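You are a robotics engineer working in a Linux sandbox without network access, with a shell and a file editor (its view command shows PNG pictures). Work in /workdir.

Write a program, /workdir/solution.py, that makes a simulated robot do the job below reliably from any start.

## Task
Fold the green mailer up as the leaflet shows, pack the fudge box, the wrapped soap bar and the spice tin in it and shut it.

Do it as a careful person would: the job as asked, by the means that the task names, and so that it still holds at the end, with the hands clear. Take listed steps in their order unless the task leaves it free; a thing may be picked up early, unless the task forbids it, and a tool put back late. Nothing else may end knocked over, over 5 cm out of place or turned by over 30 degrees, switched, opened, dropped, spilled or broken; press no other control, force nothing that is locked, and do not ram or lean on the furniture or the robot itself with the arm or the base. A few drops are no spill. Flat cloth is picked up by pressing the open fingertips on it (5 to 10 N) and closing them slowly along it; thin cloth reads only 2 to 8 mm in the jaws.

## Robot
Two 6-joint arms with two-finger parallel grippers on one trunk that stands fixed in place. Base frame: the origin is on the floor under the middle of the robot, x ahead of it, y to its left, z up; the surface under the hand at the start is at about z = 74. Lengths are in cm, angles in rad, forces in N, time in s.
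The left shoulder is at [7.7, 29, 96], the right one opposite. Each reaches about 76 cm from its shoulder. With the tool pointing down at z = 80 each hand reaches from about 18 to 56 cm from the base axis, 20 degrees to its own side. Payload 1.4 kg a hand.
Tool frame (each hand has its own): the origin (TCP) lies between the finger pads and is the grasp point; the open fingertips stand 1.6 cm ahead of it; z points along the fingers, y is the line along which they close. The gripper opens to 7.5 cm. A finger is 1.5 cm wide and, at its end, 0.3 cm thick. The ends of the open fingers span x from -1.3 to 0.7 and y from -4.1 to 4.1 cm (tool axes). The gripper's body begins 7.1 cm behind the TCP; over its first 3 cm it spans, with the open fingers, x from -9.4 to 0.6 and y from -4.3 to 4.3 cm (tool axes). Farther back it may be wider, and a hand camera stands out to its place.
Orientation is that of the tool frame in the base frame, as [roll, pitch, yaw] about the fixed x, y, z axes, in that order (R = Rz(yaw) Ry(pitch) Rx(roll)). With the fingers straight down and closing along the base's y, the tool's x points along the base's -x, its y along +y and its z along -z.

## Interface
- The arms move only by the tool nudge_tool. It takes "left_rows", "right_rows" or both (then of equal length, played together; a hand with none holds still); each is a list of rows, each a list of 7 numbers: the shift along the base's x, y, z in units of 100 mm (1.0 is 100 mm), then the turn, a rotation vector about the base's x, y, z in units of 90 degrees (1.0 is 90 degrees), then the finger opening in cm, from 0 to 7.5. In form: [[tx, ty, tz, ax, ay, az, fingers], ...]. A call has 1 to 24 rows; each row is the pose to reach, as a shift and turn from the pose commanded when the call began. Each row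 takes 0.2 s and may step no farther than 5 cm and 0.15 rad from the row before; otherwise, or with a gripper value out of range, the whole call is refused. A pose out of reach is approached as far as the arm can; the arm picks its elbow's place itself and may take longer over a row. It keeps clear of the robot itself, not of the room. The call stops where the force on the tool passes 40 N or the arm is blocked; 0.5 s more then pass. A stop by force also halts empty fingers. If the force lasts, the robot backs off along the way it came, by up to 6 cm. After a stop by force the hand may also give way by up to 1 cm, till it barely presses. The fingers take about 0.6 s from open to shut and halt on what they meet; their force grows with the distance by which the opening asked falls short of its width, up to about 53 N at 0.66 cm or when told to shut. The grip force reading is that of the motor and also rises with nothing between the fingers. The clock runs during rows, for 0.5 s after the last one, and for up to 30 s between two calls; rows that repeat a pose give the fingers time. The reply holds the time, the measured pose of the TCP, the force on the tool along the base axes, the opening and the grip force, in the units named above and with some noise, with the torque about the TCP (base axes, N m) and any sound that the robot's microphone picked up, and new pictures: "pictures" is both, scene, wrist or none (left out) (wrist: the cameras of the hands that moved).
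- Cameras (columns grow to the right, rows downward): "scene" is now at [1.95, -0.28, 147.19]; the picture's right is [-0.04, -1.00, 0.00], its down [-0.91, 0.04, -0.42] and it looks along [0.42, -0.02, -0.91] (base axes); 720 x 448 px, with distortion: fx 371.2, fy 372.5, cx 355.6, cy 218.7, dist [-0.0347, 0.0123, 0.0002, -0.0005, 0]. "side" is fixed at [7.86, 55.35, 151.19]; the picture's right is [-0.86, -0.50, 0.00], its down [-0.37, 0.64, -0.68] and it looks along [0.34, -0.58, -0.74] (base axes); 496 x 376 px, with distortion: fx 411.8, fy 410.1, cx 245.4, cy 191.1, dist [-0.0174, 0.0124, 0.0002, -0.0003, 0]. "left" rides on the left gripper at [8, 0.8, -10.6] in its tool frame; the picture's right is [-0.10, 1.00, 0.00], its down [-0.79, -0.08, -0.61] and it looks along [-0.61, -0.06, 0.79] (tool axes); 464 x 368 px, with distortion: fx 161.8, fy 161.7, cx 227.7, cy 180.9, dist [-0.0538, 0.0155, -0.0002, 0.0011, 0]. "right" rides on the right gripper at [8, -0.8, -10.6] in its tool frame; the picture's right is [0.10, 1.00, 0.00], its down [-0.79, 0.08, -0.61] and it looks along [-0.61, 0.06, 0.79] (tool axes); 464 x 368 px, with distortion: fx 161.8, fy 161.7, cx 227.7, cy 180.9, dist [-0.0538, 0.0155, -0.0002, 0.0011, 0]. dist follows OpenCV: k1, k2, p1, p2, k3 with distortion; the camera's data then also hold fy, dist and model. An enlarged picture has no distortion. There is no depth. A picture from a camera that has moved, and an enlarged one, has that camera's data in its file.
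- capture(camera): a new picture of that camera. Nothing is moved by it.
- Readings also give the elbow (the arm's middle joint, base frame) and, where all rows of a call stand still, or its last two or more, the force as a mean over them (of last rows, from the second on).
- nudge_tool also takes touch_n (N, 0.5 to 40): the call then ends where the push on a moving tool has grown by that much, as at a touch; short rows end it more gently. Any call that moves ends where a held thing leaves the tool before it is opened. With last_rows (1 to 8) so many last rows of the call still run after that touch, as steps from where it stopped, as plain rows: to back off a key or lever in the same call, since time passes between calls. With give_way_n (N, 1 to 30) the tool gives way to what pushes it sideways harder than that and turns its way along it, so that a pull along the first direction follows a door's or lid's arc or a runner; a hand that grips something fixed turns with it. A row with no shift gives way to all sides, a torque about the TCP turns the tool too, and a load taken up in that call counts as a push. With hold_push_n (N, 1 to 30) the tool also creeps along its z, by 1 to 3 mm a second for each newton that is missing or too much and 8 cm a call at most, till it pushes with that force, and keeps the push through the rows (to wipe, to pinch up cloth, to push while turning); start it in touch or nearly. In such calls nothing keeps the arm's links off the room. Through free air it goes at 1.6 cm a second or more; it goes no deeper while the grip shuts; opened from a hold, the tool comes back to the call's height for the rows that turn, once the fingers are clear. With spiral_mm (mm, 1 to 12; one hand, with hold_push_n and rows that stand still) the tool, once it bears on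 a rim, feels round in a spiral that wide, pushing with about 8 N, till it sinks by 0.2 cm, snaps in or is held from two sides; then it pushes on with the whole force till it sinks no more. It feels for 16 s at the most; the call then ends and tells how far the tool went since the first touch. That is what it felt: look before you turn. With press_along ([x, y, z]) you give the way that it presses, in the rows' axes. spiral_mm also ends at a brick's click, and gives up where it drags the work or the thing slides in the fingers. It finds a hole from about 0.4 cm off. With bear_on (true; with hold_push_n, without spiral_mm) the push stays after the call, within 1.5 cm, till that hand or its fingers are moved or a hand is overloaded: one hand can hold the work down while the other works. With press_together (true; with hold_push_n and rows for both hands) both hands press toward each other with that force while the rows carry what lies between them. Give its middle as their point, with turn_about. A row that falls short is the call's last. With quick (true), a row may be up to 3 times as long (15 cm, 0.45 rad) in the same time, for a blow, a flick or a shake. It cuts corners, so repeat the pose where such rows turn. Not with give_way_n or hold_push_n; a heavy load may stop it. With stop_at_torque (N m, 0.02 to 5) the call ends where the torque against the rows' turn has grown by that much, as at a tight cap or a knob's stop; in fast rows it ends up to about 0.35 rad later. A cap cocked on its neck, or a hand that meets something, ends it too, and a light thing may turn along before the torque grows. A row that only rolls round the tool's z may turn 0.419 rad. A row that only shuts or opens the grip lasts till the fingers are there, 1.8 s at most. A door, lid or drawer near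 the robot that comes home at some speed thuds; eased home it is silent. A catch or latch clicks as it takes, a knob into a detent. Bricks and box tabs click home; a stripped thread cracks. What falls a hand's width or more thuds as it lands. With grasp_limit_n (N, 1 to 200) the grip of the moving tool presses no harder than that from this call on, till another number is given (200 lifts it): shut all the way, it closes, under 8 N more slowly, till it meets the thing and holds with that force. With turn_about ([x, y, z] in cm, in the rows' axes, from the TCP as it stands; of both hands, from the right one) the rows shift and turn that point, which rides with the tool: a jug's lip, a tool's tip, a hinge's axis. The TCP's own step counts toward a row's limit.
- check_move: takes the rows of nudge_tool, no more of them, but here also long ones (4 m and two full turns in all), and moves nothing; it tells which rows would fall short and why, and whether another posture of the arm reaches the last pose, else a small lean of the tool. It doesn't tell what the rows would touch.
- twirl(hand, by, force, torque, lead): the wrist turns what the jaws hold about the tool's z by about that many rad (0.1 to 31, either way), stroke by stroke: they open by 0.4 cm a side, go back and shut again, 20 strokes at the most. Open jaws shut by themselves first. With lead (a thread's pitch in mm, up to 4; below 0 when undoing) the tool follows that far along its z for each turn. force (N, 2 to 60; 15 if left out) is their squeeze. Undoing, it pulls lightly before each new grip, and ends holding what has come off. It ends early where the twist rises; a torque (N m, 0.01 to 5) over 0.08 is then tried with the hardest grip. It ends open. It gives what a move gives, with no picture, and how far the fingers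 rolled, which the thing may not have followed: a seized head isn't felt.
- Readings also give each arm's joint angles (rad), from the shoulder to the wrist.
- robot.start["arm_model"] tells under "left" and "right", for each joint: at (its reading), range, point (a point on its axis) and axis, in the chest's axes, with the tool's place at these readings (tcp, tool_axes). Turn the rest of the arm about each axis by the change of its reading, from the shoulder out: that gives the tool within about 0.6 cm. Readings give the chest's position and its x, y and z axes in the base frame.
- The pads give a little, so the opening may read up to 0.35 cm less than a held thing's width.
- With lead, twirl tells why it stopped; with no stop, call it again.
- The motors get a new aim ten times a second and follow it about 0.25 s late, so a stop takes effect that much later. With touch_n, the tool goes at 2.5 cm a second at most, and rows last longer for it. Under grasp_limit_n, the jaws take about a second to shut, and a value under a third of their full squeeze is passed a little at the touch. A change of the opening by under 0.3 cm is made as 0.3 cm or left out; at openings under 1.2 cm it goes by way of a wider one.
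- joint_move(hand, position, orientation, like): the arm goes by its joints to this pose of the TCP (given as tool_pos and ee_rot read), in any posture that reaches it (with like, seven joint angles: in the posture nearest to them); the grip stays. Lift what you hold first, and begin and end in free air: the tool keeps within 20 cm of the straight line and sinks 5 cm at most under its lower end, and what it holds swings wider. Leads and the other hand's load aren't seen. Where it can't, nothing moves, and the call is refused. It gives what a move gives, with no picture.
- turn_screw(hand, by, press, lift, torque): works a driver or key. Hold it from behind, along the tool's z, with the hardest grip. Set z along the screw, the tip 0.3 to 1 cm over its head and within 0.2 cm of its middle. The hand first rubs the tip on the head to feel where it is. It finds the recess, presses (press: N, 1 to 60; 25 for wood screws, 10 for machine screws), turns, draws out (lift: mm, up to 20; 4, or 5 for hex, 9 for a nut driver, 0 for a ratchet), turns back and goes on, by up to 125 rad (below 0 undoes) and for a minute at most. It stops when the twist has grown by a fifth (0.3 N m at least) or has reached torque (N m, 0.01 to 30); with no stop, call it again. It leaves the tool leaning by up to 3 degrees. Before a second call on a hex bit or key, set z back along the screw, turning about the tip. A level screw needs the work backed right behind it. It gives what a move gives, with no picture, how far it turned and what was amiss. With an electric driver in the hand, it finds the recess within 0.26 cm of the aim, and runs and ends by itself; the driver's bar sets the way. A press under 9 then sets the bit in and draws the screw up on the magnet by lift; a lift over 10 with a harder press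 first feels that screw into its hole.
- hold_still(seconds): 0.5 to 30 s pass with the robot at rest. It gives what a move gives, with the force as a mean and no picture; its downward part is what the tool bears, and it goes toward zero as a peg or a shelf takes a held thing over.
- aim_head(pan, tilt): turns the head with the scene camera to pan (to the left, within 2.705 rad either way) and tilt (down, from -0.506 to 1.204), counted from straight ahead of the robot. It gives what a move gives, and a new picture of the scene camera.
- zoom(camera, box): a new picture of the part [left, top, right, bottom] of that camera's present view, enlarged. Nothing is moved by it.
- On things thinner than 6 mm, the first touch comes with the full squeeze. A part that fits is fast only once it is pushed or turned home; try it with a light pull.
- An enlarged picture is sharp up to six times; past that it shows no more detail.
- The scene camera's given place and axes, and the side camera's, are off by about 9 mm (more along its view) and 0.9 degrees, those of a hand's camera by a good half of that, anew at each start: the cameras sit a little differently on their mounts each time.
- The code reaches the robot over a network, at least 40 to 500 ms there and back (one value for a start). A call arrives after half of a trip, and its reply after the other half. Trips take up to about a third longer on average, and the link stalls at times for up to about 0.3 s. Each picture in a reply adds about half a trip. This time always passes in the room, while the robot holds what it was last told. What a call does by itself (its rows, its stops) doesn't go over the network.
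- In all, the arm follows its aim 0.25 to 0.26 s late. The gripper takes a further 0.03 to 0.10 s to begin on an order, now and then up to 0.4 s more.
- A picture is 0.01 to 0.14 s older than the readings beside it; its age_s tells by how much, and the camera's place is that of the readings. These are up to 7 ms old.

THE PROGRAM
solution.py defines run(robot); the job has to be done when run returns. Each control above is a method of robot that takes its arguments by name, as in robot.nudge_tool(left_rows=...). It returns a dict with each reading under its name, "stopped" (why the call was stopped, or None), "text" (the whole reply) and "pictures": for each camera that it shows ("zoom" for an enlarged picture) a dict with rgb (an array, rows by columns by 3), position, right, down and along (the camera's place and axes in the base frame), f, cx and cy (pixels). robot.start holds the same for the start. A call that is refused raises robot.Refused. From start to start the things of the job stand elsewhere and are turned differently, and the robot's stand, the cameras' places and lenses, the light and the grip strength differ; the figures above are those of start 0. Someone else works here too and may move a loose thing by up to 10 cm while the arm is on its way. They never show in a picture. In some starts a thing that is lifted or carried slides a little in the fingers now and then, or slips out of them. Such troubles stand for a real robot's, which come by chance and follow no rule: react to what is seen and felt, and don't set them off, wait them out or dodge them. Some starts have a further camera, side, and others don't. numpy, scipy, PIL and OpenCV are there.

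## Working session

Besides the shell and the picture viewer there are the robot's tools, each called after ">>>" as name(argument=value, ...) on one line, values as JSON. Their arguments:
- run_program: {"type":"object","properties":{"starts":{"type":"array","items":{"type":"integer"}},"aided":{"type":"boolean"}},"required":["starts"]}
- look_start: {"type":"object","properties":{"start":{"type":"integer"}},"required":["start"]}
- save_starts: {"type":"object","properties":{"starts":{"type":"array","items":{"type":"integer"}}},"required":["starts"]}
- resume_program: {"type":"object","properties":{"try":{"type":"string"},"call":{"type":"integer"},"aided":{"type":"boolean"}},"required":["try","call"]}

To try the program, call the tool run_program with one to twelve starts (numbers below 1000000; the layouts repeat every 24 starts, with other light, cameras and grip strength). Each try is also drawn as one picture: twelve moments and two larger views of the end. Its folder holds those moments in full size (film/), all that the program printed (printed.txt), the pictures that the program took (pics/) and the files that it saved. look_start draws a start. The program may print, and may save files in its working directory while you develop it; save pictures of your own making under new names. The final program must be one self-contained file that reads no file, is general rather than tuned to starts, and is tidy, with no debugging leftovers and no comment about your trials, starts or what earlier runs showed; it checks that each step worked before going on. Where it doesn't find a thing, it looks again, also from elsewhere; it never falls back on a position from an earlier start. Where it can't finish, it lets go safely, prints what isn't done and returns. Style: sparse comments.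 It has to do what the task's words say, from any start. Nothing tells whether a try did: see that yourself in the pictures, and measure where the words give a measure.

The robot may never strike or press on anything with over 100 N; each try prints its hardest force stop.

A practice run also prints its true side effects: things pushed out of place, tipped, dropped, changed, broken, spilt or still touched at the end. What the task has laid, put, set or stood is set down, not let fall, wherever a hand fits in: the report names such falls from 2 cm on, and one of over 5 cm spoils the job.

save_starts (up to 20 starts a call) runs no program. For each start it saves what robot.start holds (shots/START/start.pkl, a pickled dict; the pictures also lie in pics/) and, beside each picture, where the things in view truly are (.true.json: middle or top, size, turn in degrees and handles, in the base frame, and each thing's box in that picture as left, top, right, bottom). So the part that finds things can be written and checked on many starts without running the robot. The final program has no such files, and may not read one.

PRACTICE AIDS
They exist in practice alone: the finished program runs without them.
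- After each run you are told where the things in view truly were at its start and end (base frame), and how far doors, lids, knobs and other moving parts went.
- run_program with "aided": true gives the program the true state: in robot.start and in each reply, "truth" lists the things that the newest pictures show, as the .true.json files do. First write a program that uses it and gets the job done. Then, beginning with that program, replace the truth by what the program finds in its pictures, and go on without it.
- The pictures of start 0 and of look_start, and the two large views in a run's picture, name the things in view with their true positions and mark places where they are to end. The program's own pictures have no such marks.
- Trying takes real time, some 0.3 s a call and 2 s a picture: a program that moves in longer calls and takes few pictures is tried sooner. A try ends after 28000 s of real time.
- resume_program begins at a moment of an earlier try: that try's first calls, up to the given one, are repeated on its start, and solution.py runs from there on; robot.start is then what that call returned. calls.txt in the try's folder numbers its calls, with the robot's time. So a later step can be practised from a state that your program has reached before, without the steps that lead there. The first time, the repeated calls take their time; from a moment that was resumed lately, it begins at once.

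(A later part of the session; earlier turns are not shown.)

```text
truly, at the end (base frame, cm): green mailer middle [33.4, -0.4, 75.8], turned -90.0 degrees; fudge box middle [42.2, -35.3, 75.0], turned -61.0 degrees; green mailer inside top [33.9, -0.4, 75.8], turned -90.0 degrees; wrapped soap bar middle [52.0, -30.9, 75.0], turned -90.0 degrees; spice tin middle [47.5, 29.2, 75.0], turned -87.0 degrees; green mailer left inner wall middle [34.1, 18.6, 77.6], turned to 38.9 degrees (shut 90.0, open 0.0); green mailer right inner wall middle [33.9, -19.3, 77.6], turned to 37.1 degrees (shut 90.0, open 0.0); green mailer left wall top middle [33.5, 15.9, 75.8], turned to 0.9 degrees (shut 90.0, open 0.0); green mailer right wall top middle [33.4, -16.6, 75.8], turned to 1.3 degrees (shut 90.0, open 0.0); green mailer left front ear middle [25.3, 11.7, 78.2], turned to 0.8 degrees (shut 90.0, open 0.0); green mailer right front ear middle [25.2, -12.3, 78.2], turned to 0.7 degrees (shut 90.0, open 0.0); green mailer left outer wall middle [33.5, 12.5, 75.8], turned to -0.1 degrees (shut 90.0, open 0.0); green mailer right outer wall middle [33.4, -13.3, 75.8], turned to 0.5 degrees (shut 90.0, open 0.0); green mailer left back ear middle [41.8, 11.6, 74.2], turned to 0.1 degrees (shut 90.0, open 0.0); green mailer right back ear middle [41.7, -12.4, 74.2], turned to 0.8 degrees (shut 90.0, open 0.0); green mailer left lid wing middle [50.6, 10.5, 74.2], turned to 0.2 degrees (shut 90.0, open 0.0)
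truly, parts that move: green mailer front wall turns from 90 (shut) to 0 (open) degrees: 0 at the start, 0 to 1.2 on the way, 1.2 at the end; green mailer right front ear turns from 90 (shut) to 0 (open) degrees: -0 at the start, -0 to 0.8 on the way, 0.7 at the end; green mailer left front ear turns from 90 (shut) to 0 (open) degrees: -0 at the start, -0 to 1.2 on the way, 0.8 at the end; green mailer right outer wall turns from 90 (shut) to 0 (open) degrees: -0 at the start, -3.7 to 2.7 on the way, 0.5 at the end; green mailer right wall top turns from 90 (shut) to 0 (open) degrees: 0 at the start, 0 to 5.9 on the way, 1.3 at the end; green mailer left outer wall turns from 90 (shut) to 0 (open) degrees: -0 at the start, -3.6 to 3.4 on the way, -0.1 at the end; green mailer right inner wall turns from 90 (shut) to 0 (open) degrees: 0 at the start, 0 to 54.5 on the way, 37.1 at the end; green mailer left wall top turns from 90 (shut) to 0 (open) degrees: 0 at the start, 0 to 5 on the way, 0.9 at the end
NOT FINISHED the long creases aren't started
steps 1 2 2 2 2 t 255

start 374: the program ran to its end; ended at 1235 s after 523 calls; force stops 0; side effects: none; picture: runs/123_start374/film.png
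truly, at the start (base frame, cm): green mailer middle [30.2, -6.8, 74.1], turned -120.0 degrees; fudge box middle [23.5, -33.7, 75.0], turned -92.0 degrees; green mailer inside top [30.5, -7.0, 74.3], turned -120.0 degrees; wrapped soap bar middle [36.7, -33.8, 75.0], turned -62.0 degrees; spice tin middle [33.6, 32.4, 75.0], turned -53.0 degrees; green mailer left front ear middle [28.7, 7.9, 74.1], turned to -0.0 degrees (shut 90.0, open 0.0); green mailer front wall middle [22.6, -2.5, 74.1], turned to 0.0 degrees (shut 90.0, open 0.0); green mailer left outer wall middle [36.6, 4.4, 74.1], turned to -0.0 degrees (shut 90.0, open 0.0); green mailer left wall top middle [38.2, 7.4, 74.1], turned to 0.0 degrees (shut 90.0, open 0.0); green mailer left inner wall middle [39.9, 10.3, 74.1], turned to 0.0 degrees (shut 90.0, open 0.0); green mailer left back ear middle [43.5, -0.6, 74.1], turned to 0.0 degrees (shut 90.0, open 0.0); green mailer back wall middle [37.7, -11.1, 74.1], turned to -0.0 degrees (shut 90.0, open 0.0); green mailer right front ear middle [16.8, -12.9, 74.1], turned to -0.0 degrees (shut 90.0, open 0.0); green mailer right back ear middle [31.6, -21.4, 74.1], turned to 0.0 degrees (shut 90.0, open 0.0); green mailer right inner wall middle [20.4, -23.8, 74.1], turned to 0.0 degrees (shut 90.0, open 0.0); green mailer right wall top middle [22.1, -20.9, 74.1], turned to 0.0 degrees (shut 90.0, open 0.0)
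truly, at the end (base frame, cm): green mailer middle [40.7, -0.6, 74.1], turned -84.0 degrees; fudge box middle [42.1, -5.9, 75.3], turned 8.0 degrees; green mailer inside top [41.1, -0.6, 74.3], turned -84.0 degrees; wrapped soap bar middle [41.6, 4.8, 75.3], turned 8.0 degrees; spice tin middle [42.6, -0.5, 75.3], turned -126.0 degrees; green mailer left wall top middle [39.8, 8.9, 80.3], turned to 84.2 degrees (shut 90.0, open 0.0); green mailer right wall top middle [41.7, -10.1, 80.3], turned to 89.7 degrees (shut 90.0, open 0.0); green mailer right front ear middle [38.5, -10.4, 77.1], turned to 89.7 degrees (shut 90.0, open 0.0); green mailer left front ear middle [36.6, 8.5, 77.1], turned to 89.6 degrees (shut 90.0, open 0.0); green mailer left outer wall middle [39.7, 9.2, 77.2], turned to 89.6 degrees (shut 90.0, open 0.0); green mailer right outer wall middle [41.7, -10.4, 77.2], turned to 89.6 degrees (shut 90.0, open 0.0); green mailer left inner wall middle [39.8, 8.5, 77.3], turned to 95.1 degrees (shut 90.0, open 0.0); green mailer right inner wall middle [41.6, -9.7, 77.3], turned to 89.7 degrees (shut 90.0, open 0.0); napkin middle [57.2, -53.3, 76.7], its own corners [[61.1, -53.1, 74.6], [65.0, -59.4, 76.5], [48.7, -66.2, 74.6], [49.4, -41.4, 78.4]], 36% lying open; green mailer left lid wing middle [39.9, 8.1, 77.8], turned to 89.7 degrees (shut 90.0, open 0.0); green mailer right lid wing middle [41.7, -9.3, 77.8], turned to 89.0 degrees (shut 90.0, open 0.0)
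truly, parts that move: green mailer left front ear turns from 90 (shut) to 0 (open) degrees: -0 at the start, -77.3 to 172 on the way, 89.6 at the end; green mailer front wall turns from 90 (shut) to 0 (open) degrees: 0 at the start, 0 to 161 on the way, 89.2 at the end; green mailer left outer wall turns from 90 (shut) to 0 (open) degrees: -0 at the start, -6.6 to 92.8 on the way, 89.6 at the end; green mailer left wall top turns from 90 (shut) to 0 (open) degrees: 0 at the start, -2.8 to 86.1 on the way, 84.2 at the end; green mailer left inner wall turns from 90 (shut) to 0 (open) degrees: 0 at the start, 0 to 139.7 on the way, 95.1 at the end; green mailer left back ear turns from 90 (shut) to 0 (open) degrees: 0 at the start, -3 to 161.7 on the way, 89.5 at the end; green mailer back wall turns from 90 (shut) to 0 (open) degrees: -0 at the start, -0 to 136.6 on the way, 91.2 at the end; green mailer right front ear turns from 90 (shut) to 0 (open) degrees: -0 at the start, -77.3 to 172 on the way, 89.7 at the end
FINISHED
steps 1 2 3 4 5 6 7 8 9 11 12 13 14 15 16 18 19 20 20 20 21 t 1234

start 377: the program ran to its end; ended at 980 s after 490 calls; force stops 0; side effects: none; picture: runs/123_start377/film.png
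truly, at the start (base frame, cm): green mailer middle [28.9, -4.9, 74.1], turned -82.0 degrees; fudge box middle [28.1, -41.3, 75.0], turned -92.0 degrees; green mailer inside top [29.2, -4.8, 74.3], turned -82.0 degrees; wrapped soap bar middle [37.6, -44.5, 75.0], turned -115.0 degrees; spice tin middle [32.3, 22.3, 75.0], turned -107.0 degrees; green mailer right inner wall middle [31.6, -24.3, 74.1], turned to 0.0 degrees (shut 90.0, open 0.0); green mailer right wall top middle [31.2, -21.0, 74.1], turned to 0.0 degrees (shut 90.0, open 0.0); green mailer right outer wall middle [30.7, -17.6, 74.1], turned to -0.0 degrees (shut 90.0, open 0.0); green mailer left outer wall middle [27.0, 7.9, 74.1], turned to -0.0 degrees (shut 90.0, open 0.0); green mailer front wall middle [20.3, -6.1, 74.1], turned to 0.0 degrees (shut 90.0, open 0.0); green mailer right front ear middle [22.1, -18.0, 74.1], turned to -0.0 degrees (shut 90.0, open 0.0); green mailer left front ear middle [18.7, 5.8, 74.1], turned to -0.0 degrees (shut 90.0, open 0.0); green mailer back wall middle [37.5, -3.6, 74.1], turned to -0.0 degrees (shut 90.0, open 0.0); green mailer left wall top middle [26.5, 11.3, 74.1], turned to 0.0 degrees (shut 90.0, open 0.0); green mailer left back ear middle [35.6, 8.2, 74.1], turned to 0.0 degrees (shut 90.0, open 0.0); green mailer right back ear middle [39.0, -15.5, 74.1], turned to 0.0 degrees (shut 90.0, open 0.0)
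truly, at the end (base frame, cm): green mailer middle [41.1, 0.1, 74.1], turned -89.0 degrees; fudge box middle [41.3, -5.8, 75.3], turned 1.0 degrees; green mailer inside top [41.5, 0.1, 74.3], turned -89.0 degrees; wrapped soap bar middle [40.2, 4.5, 75.3], turned -179.0 degrees; spice tin middle [40.7, -0.3, 75.3], turned -139.0 degrees; green mailer right wall top middle [41.3, -9.5, 80.3], turned to 89.6 degrees (shut 90.0, open 0.0); green mailer left wall top middle [40.8, 9.6, 80.3], turned to 81.0 degrees (shut 90.0, open 0.0); green mailer right front ear middle [38.1, -9.5, 77.1], turned to 89.5 degrees (shut 90.0, open 0.0); green mailer left front ear middle [37.6, 9.5, 77.1], turned to 89.5 degrees (shut 90.0, open 0.0); green mailer right outer wall middle [41.3, -9.8, 77.2], turned to 89.5 degrees (shut 90.0, open 0.0); green mailer left outer wall middle [40.8, 9.9, 77.2], turned to 89.6 degrees (shut 90.0, open 0.0); green mailer right lid wing middle [41.3, -8.7, 77.9], turned to 89.0 degrees (shut 90.0, open 0.0); green mailer right inner wall middle [41.3, -9.1, 77.3], turned to 89.7 degrees (shut 90.0, open 0.0); green mailer left inner wall middle [40.8, 9.2, 77.4], turned to 98.3 degrees (shut 90.0, open 0.0); green mailer left lid wing middle [40.8, 8.8, 77.9], turned to 89.0 degrees (shut 90.0, open 0.0); green mailer right back ear middle [44.4, -9.4, 77.0], turned to 89.5 degrees (shut 90.0, open 0.0)
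truly, parts that move: green mailer right inner wall turns from 90 (shut) to 0 (open) degrees: 0 at the start, 0 to 136.6 on the way, 89.7 at the end; green mailer right wall top turns from 90 (shut) to 0 (open) degrees: 0 at the start, -2 to 95 on the way, 89.6 at the end; green mailer right outer wall turns from 90 (shut) to 0 (open) degrees: -0 at the start, -4.8 to 97.4 on the way, 89.5 at the end; green mailer left outer wall turns from 90 (shut) to 0 (open) degrees: -0 at the start, -7 to 91.4 on the way, 89.6 at the end; green mailer front wall turns from 90 (shut) to 0 (open) degrees: 0 at the start, 0 to 161.2 on the way, 89.1 at the end; green mailer right front ear turns from 90 (shut) to 0 (open) degrees: -0 at the start, -78 to 172 on the way, 89.5 at the end; green mailer left front ear turns from 90 (shut) to 0 (open) degrees: -0 at the start, -78 to 172 on the way, 89.5 at the end; green mailer back wall turns from 90 (shut) to 0 (open) degrees: -0 at the start, -0 to 147.7 on the way, 91.3 at the end
FINISHED
steps 1 2 3 4 5 6 7 8 9 11 12 13 14 15 16 18 19 20 21 t 980

start 379: the program ran to its end; ended at 1081 s after 564 calls; force stops 0; side effects: none; picture: runs/123_start379/film.png
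truly, at the start (base frame, cm): green mailer middle [33.0, -4.0, 74.1], turned -139.0 degrees; fudge box middle [23.1, -40.1, 75.0], turned -81.0 degrees; green mailer inside top [33.3, -4.3, 74.3], turned -139.0 degrees; wrapped soap bar middle [40.0, -38.9, 75.0], turned -72.0 degrees; spice tin middle [32.2, 24.7, 75.0], turned -75.0 degrees; green mailer front wall middle [27.3, 2.6, 74.1], turned to 0.0 degrees (shut 90.0, open 0.0); green mailer right lid wing middle [36.1, -24.2, 74.1], turned to 0.0 degrees (shut 90.0, open 0.0); green mailer right front ear middle [18.3, -5.4, 74.1], turned to -0.0 degrees (shut 90.0, open 0.0); green mailer left front ear middle [36.4, 10.3, 74.1], turned to -0.0 degrees (shut 90.0, open 0.0); green mailer right back ear middle [29.6, -18.3, 74.1], turned to 0.0 degrees (shut 90.0, open 0.0); green mailer right outer wall middle [23.3, -12.4, 74.1], turned to -0.0 degrees (shut 90.0, open 0.0); green mailer left outer wall middle [42.8, 4.5, 74.1], turned to -0.0 degrees (shut 90.0, open 0.0); green mailer back wall middle [38.7, -10.6, 74.1], turned to -0.0 degrees (shut 90.0, open 0.0); green mailer right wall top middle [20.7, -14.7, 74.1], turned to 0.0 degrees (shut 90.0, open 0.0); green mailer left wall top middle [45.3, 6.7, 74.1], turned to 0.0 degrees (shut 90.0, open 0.0); green mailer lid middle [44.3, -17.0, 74.1], turned to -0.0 degrees (shut 90.0, open 0.0)
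truly, at the end (base frame, cm): green mailer middle [42.4, -3.9, 74.1], turned -91.0 degrees; fudge box middle [42.2, -9.4, 75.3], turned -1.0 degrees; green mailer inside top [42.8, -3.9, 74.3], turned -91.0 degrees; wrapped soap bar middle [42.4, 1.1, 75.3], turned 0.0 degrees; spice tin middle [42.3, -4.1, 75.3], turned -178.0 degrees; green mailer right wall top middle [42.3, -13.4, 80.3], turned to 78.4 degrees (shut 90.0, open 0.0); green mailer right front ear middle [39.1, -13.4, 77.1], turned to 89.5 degrees (shut 90.0, open 0.0); green mailer right outer wall middle [42.2, -13.8, 77.2], turned to 89.7 degrees (shut 90.0, open 0.0); green mailer right inner wall middle [42.3, -13.1, 77.4], turned to 100.8 degrees (shut 90.0, open 0.0); green mailer right lid wing middle [42.3, -12.7, 77.8], turned to 89.0 degrees (shut 90.0, open 0.0); green mailer right back ear middle [45.3, -13.5, 77.0], turned to 89.5 degrees (shut 90.0, open 0.0); green mailer left wall top middle [42.6, 5.6, 80.3], turned to 80.3 degrees (shut 90.0, open 0.0); napkin middle [57.2, -58.3, 76.7], its own corners [[61.1, -58.1, 74.6], [65.0, -64.4, 76.5], [48.7, -71.2, 74.6], [49.4, -46.4, 78.4]], 36% lying open; green mailer left front ear middle [39.4, 5.6, 77.1], turned to 89.5 degrees (shut 90.0, open 0.0); green mailer left outer wall middle [42.6, 5.9, 77.2], turned to 89.6 degrees (shut 90.0, open 0.0); green mailer front wall middle [36.8, -3.8, 77.2], turned to 89.2 degrees (shut 90.0, open 0.0)
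truly, parts that move: green mailer front wall turns from 90 (shut) to 0 (open) degrees: 0 at the start, 0 to 160.8 on the way, 89.2 at the end; green mailer right lid wing turns from 90 (shut) to 0 (open) degrees: 0 at the start, -1.3 to 144.8 on the way, 89 at the end; green mailer right front ear turns from 90 (shut) to 0 (open) degrees: -0 at the start, -76.5 to 172 on the way, 89.5 at the end; green mailer left front ear turns from 90 (shut) to 0 (open) degrees: -0 at the start, -76.5 to 172 on the way, 89.5 at the end; green mailer right back ear turns from 90 (shut) to 0 (open) degrees: 0 at the start, -22.3 to 153.8 on the way, 89.5 at the end; green mailer right outer wall turns from 90 (shut) to 0 (open) degrees: -0 at the start, -5.8 to 98 on the way, 89.7 at the end; green mailer left outer wall turns from 90 (shut) to 0 (open) degrees: -0 at the start, -7.2 to 91.6 on the way, 89.6 at the end; green mailer back wall turns from 90 (shut) to 0 (open) degrees: -0 at the start, -0 to 147.1 on the way, 91.2 at the end
pack was stopped: out of reach
pack was stopped: stopped in row 7 (left hand): the held thing left the tool; the commanded pose is now the measured one
FINISHED
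steps 1 2 3 4 5 6 7 8 9 11 12 13 14 14 14 15 16 16 18 19 20 21 t 1081

start 380: the program ran to its end; ended at 1064 s after 556 calls; force stops 0; side effects: none; picture: runs/123_start380/film.png
truly, at the start (base frame, cm): green mailer middle [41.6, -7.9, 74.1], turned -55.0 degrees; fudge box middle [37.5, -38.6, 75.0], turned -89.0 degrees; green mailer inside top [41.9, -7.7, 74.3], turned -55.0 degrees; wrapped soap bar middle [46.9, -34.8, 75.0], turned -103.0 degrees; spice tin middle [43.0, 24.4, 75.0], turned -99.0 degrees; green mailer right front ear middle [41.5, -22.7, 74.1], turned to -0.0 degrees (shut 90.0, open 0.0); green mailer left inner wall middle [30.3, 8.1, 74.1], turned to 0.0 degrees (shut 90.0, open 0.0); green mailer left wall top middle [32.2, 5.4, 74.1], turned to 0.0 degrees (shut 90.0, open 0.0); green mailer left outer wall middle [34.2, 2.6, 74.1], turned to -0.0 degrees (shut 90.0, open 0.0); green mailer left front ear middle [27.7, -3.1, 74.1], turned to -0.0 degrees (shut 90.0, open 0.0); green mailer front wall middle [34.5, -12.9, 74.1], turned to 0.0 degrees (shut 90.0, open 0.0); green mailer right outer wall middle [49.0, -18.5, 74.1], turned to -0.0 degrees (shut 90.0, open 0.0); green mailer right wall top middle [51.0, -21.3, 74.1], turned to 0.0 degrees (shut 90.0, open 0.0); green mailer left back ear middle [41.7, 6.8, 74.1], turned to 0.0 degrees (shut 90.0, open 0.0); green mailer right inner wall middle [52.9, -24.0, 74.1], turned to 0.0 degrees (shut 90.0, open 0.0); green mailer right back ear middle [55.5, -12.8, 74.1], turned to 0.0 degrees (shut 90.0, open 0.0)
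truly, at the end (base frame, cm): green mailer middle [42.4, -3.7, 74.1], turned -88.0 degrees; fudge box middle [42.6, -8.6, 75.3], turned 4.0 degrees; green mailer inside top [42.8, -3.7, 74.3], turned -88.0 degrees; wrapped soap bar middle [42.0, 1.2, 75.3], turned -174.0 degrees; spice tin middle [42.4, -3.6, 75.3], turned -179.0 degrees; green mailer right wall top middle [42.8, -13.2, 80.3], turned to 89.2 degrees (shut 90.0, open 0.0); green mailer right front ear middle [39.6, -13.3, 77.1], turned to 89.5 degrees (shut 90.0, open 0.0); green mailer right outer wall middle [42.8, -13.5, 77.2], turned to 89.5 degrees (shut 90.0, open 0.0); green mailer right inner wall middle [42.8, -12.8, 77.3], turned to 90.1 degrees (shut 90.0, open 0.0); green mailer right lid wing middle [42.8, -12.4, 77.8], turned to 89.0 degrees (shut 90.0, open 0.0); green mailer right back ear middle [45.9, -13.1, 77.0], turned to 89.5 degrees (shut 90.0, open 0.0); green mailer left wall top middle [42.0, 5.8, 80.3], turned to 88.5 degrees (shut 90.0, open 0.0); green mailer left front ear middle [38.8, 5.7, 77.1], turned to 89.5 degrees (shut 90.0, open 0.0); green mailer front wall middle [36.7, -3.9, 77.2], turned to 89.2 degrees (shut 90.0, open 0.0); green mailer left outer wall middle [42.0, 6.2, 77.2], turned to 89.5 degrees (shut 90.0, open 0.0); green mailer tuck flap middle [37.0, -3.9, 77.1], turned to 88.4 degrees (shut 90.0, open 0.0)
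truly, parts that move: green mailer right front ear turns from 90 (shut) to 0 (open) degrees: -0 at the start, -77.3 to 172 on the way, 89.5 at the end; green mailer left inner wall turns from 90 (shut) to 0 (open) degrees: 0 at the start, 0 to 137.7 on the way, 90.8 at the end; green mailer left wall top turns from 90 (shut) to 0 (open) degrees: 0 at the start, -2.1 to 90.6 on the way, 88.5 at the end; green mailer left outer wall turns from 90 (shut) to 0 (open) degrees: -0 at the start, -5.1 to 92.3 on the way, 89.5 at the end; green mailer left front ear turns from 90 (shut) to 0 (open) degrees: -0 at the start, -77.3 to 172 on the way, 89.5 at the end; green mailer front wall turns from 90 (shut) to 0 (open) degrees: 0 at the start, 0 to 161 on the way, 89.2 at the end; green mailer right outer wall turns from 90 (shut) to 0 (open) degrees: -0 at the start, -2.7 to 97.5 on the way, 89.5 at the end; green mailer right wall top turns from 90 (shut) to 0 (open) degrees: 0 at the start, -1.9 to 93.6 on the way, 89.2 at the end
pack was stopped: stopped in row 5 (right hand): the held thing left the tool; the commanded pose is now the measured one
FINISHED
steps 1 2 3 4 5 6 7 8 9 11 12 13 14 15 15 16 18 19 20 21 t 1064

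start 382: the program ran to its end; ended at 984 s after 494 calls; force stops 0; side effects: none; picture: runs/123_start382/film.png
truly, at the start (base frame, cm): green mailer middle [45.5, -0.6, 74.1], turned -94.0 degrees; fudge box middle [41.4, -35.7, 75.0], turned -117.0 degrees; green mailer inside top [45.9, -0.7, 74.3], turned -94.0 degrees; wrapped soap bar middle [52.8, -29.4, 75.0], turned -74.0 degrees; spice tin middle [50.9, 30.4, 75.0], turned -77.0 degrees; green mailer left front ear middle [37.9, 12.0, 74.1], turned to -0.0 degrees (shut 90.0, open 0.0); green mailer front wall middle [36.9, 0.0, 74.1], turned to 0.0 degrees (shut 90.0, open 0.0); green mailer right inner wall middle [44.1, -20.2, 74.1], turned to 0.0 degrees (shut 90.0, open 0.0); green mailer right wall top middle [44.3, -16.9, 74.1], turned to 0.0 degrees (shut 90.0, open 0.0); green mailer right front ear middle [36.1, -12.0, 74.1], turned to -0.0 degrees (shut 90.0, open 0.0); green mailer right outer wall middle [44.6, -13.5, 74.1], turned to -0.0 degrees (shut 90.0, open 0.0); green mailer left outer wall middle [46.5, 12.2, 74.1], turned to -0.0 degrees (shut 90.0, open 0.0); green mailer left wall top middle [46.7, 15.6, 74.1], turned to 0.0 degrees (shut 90.0, open 0.0); green mailer left inner wall middle [47.0, 18.9, 74.1], turned to 0.0 degrees (shut 90.0, open 0.0); green mailer right back ear middle [53.2, -13.2, 74.1], turned to 0.0 degrees (shut 90.0, open 0.0); green mailer left back ear middle [54.9, 10.7, 74.1], turned to 0.0 degrees (shut 90.0, open 0.0)
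truly, at the end (base frame, cm): green mailer middle [39.6, -1.0, 74.1], turned -90.0 degrees; fudge box middle [39.7, -6.2, 75.3], turned 180.0 degrees; green mailer inside top [40.0, -1.0, 74.3], turned -90.0 degrees; wrapped soap bar middle [39.7, 3.9, 75.3], turned 4.0 degrees; spice tin middle [39.6, -1.2, 75.3], turned -166.0 degrees; green mailer right wall top middle [39.6, -10.5, 80.3], turned to 76.9 degrees (shut 90.0, open 0.0); green mailer right front ear middle [36.4, -10.5, 77.1], turned to 89.5 degrees (shut 90.0, open 0.0); green mailer right outer wall middle [39.6, -10.8, 77.2], turned to 89.7 degrees (shut 90.0, open 0.0); green mailer right inner wall middle [39.6, -10.1, 77.4], turned to 102.3 degrees (shut 90.0, open 0.0); green mailer left wall top middle [39.6, 8.6, 80.3], turned to 85.8 degrees (shut 90.0, open 0.0); green mailer right lid wing middle [39.7, -9.7, 77.8], turned to 89.0 degrees (shut 90.0, open 0.0); green mailer left front ear middle [36.4, 8.5, 77.1], turned to 89.5 degrees (shut 90.0, open 0.0); green mailer right back ear middle [42.7, -10.5, 77.0], turned to 89.5 degrees (shut 90.0, open 0.0); green mailer left outer wall middle [39.6, 8.9, 77.2], turned to 89.6 degrees (shut 90.0, open 0.0); green mailer left inner wall middle [39.6, 8.2, 77.3], turned to 93.5 degrees (shut 90.0, open 0.0); green mailer left lid wing middle [39.6, 7.8, 77.8], turned to 89.0 degrees (shut 90.0, open 0.0)
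truly, parts that move: green mailer left front ear turns from 90 (shut) to 0 (open) degrees: -0 at the start, -76.8 to 172 on the way, 89.5 at the end; green mailer front wall turns from 90 (shut) to 0 (open) degrees: 0 at the start, 0 to 160.9 on the way, 89.2 at the end; green mailer right inner wall turns from 90 (shut) to 0 (open) degrees: 0 at the start, 0 to 134.7 on the way, 102.3 at the end; green mailer right wall top turns from 90 (shut) to 0 (open) degrees: 0 at the start, -2 to 81.8 on the way, 76.9 at the end; green mailer right front ear turns from 90 (shut) to 0 (open) degrees: -0 at the start, -76.8 to 172 on the way, 89.5 at the end; green mailer right outer wall turns from 90 (shut) to 0 (open) degrees: -0 at the start, -1.2 to 96.6 on the way, 89.7 at the end; green mailer left outer wall turns from 90 (shut) to 0 (open) degrees: -0 at the start, -3.7 to 91 on the way, 89.6 at the end; green mailer left wall top turns from 90 (shut) to 0 (open) degrees: 0 at the start, -2.1 to 86.8 on the way, 85.8 at the end
FINISHED
steps 1 2 3 4 5 6 7 8 9 11 12 13 14 15 16 18 19 20 21 t 984

start 383: the program ran to its end; ended at 264 s after 143 calls; force stops 0; side effects: none; picture: runs/123_start383/film.png
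truly, at the start (base frame, cm): green mailer middle [34.1, -9.7, 74.1], turned -107.0 degrees; fudge box middle [31.2, -40.6, 75.0], turned -68.0 degrees; green mailer inside top [34.5, -9.8, 74.3], turned -107.0 degrees; wrapped soap bar middle [43.0, -43.3, 75.0], turned -102.0 degrees; spice tin middle [36.6, 20.2, 75.0], turned -127.0 degrees; green mailer left front ear middle [29.4, 4.3, 74.1], turned to -0.0 degrees (shut 90.0, open 0.0); green mailer front wall middle [25.8, -7.2, 74.1], turned to 0.0 degrees (shut 90.0, open 0.0); green mailer right inner wall middle [28.4, -28.5, 74.1], turned to 0.0 degrees (shut 90.0, open 0.0); green mailer right wall top middle [29.4, -25.3, 74.1], turned to 0.0 degrees (shut 90.0, open 0.0); green mailer right outer wall middle [30.4, -22.0, 74.1], turned to -0.0 degrees (shut 90.0, open 0.0); green mailer left outer wall middle [37.8, 2.7, 74.1], turned to -0.0 degrees (shut 90.0, open 0.0); green mailer left wall top middle [38.8, 5.9, 74.1], turned to 0.0 degrees (shut 90.0, open 0.0); green mailer right front ear middle [22.4, -18.7, 74.1], turned to -0.0 degrees (shut 90.0, open 0.0); green mailer right back ear middle [38.8, -23.7, 74.1], turned to 0.0 degrees (shut 90.0, open 0.0); green mailer left inner wall middle [39.8, 9.1, 74.1], turned to 0.0 degrees (shut 90.0, open 0.0); green mailer left back ear middle [45.8, -0.7, 74.1], turned to 0.0 degrees (shut 90.0, open 0.0)
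truly, at the end (base frame, cm): green mailer middle [32.9, -2.5, 74.1], turned -93.0 degrees; fudge box middle [31.2, -40.6, 75.0], turned -68.0 degrees; green mailer inside top [33.3, -2.5, 74.3], turned -93.0 degrees; wrapped soap bar middle [43.0, -43.3, 75.0], turned -102.0 degrees; spice tin middle [36.6, 27.2, 75.0], turned -136.0 degrees; green mailer right inner wall middle [32.0, -22.1, 74.2], turned to 0.1 degrees (shut 90.0, open 0.0); green mailer left inner wall middle [33.8, 17.1, 74.2], turned to 0.0 degrees (shut 90.0, open 0.0); green mailer right wall top middle [32.2, -18.8, 74.2], turned to 0.1 degrees (shut 90.0, open 0.0); green mailer left wall top middle [33.6, 13.7, 74.2], turned to -0.0 degrees (shut 90.0, open 0.0); green mailer right outer wall middle [32.3, -15.4, 74.2], turned to 0.0 degrees (shut 90.0, open 0.0); green mailer right front ear middle [23.8, -14.1, 74.2], turned to 0.3 degrees (shut 90.0, open 0.0); green mailer left front ear middle [24.9, 9.8, 74.2], turned to 0.1 degrees (shut 90.0, open 0.0); green mailer left outer wall middle [33.5, 10.4, 74.2], turned to 0.0 degrees (shut 90.0, open 0.0); green mailer right back ear middle [40.9, -14.9, 74.2], turned to 0.4 degrees (shut 90.0, open 0.0); green mailer left back ear middle [42.0, 9.1, 74.2], turned to 0.2 degrees (shut 90.0, open 0.0); green mailer right lid wing middle [49.7, -14.2, 74.2], turned to 0.2 degrees (shut 90.0, open 0.0)
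truly, parts that move: green mailer left front ear turns from 90 (shut) to 0 (open) degrees: -0 at the start, -0 to 0.1 on the way, 0.1 at the end; green mailer front wall turns from 90 (shut) to 0 (open) degrees: 0 at the start, 0 to 0.1 on the way, 0.1 at the end; green mailer right inner wall turns from 90 (shut) to 0 (open) degrees: 0 at the start, 0 to 0.1 on the way, 0.1 at the end; green mailer right wall top turns from 90 (shut) to 0 (open) degrees: 0 at the start, -0.1 to 0.1 on the way, 0.1 at the end; green mailer right outer wall turns from 90 (shut) to 0 (open) degrees: -0 at the start, -0 to 0.2 on the way, 0 at the end; green mailer left outer wall turns from 90 (shut) to 0 (open) degrees: -0 at the start, -0 to 0.1 on the way, 0 at the end; green mailer left wall top turns from 90 (shut) to 0 (open) degrees: 0 at the start, 0 to 0.1 on the way, -0 at the end; green mailer right front ear turns from 90 (shut) to 0 (open) degrees: -0 at the start, -0 to 0.3 on the way, 0.3 at the end
raise_inner_walls was stopped: stopped in row 1 (left hand): the arm was blocked (hand on the other arm); the commanded pose is now the measured one
raise_inner_walls was stopped: a finger came down on something
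raise_inner_walls was stopped: a finger came down on something
raise_inner_walls was stopped: a finger came down on something
NOT FINISHED the inner walls aren't raised
steps 1 1 1 1 t 263
```

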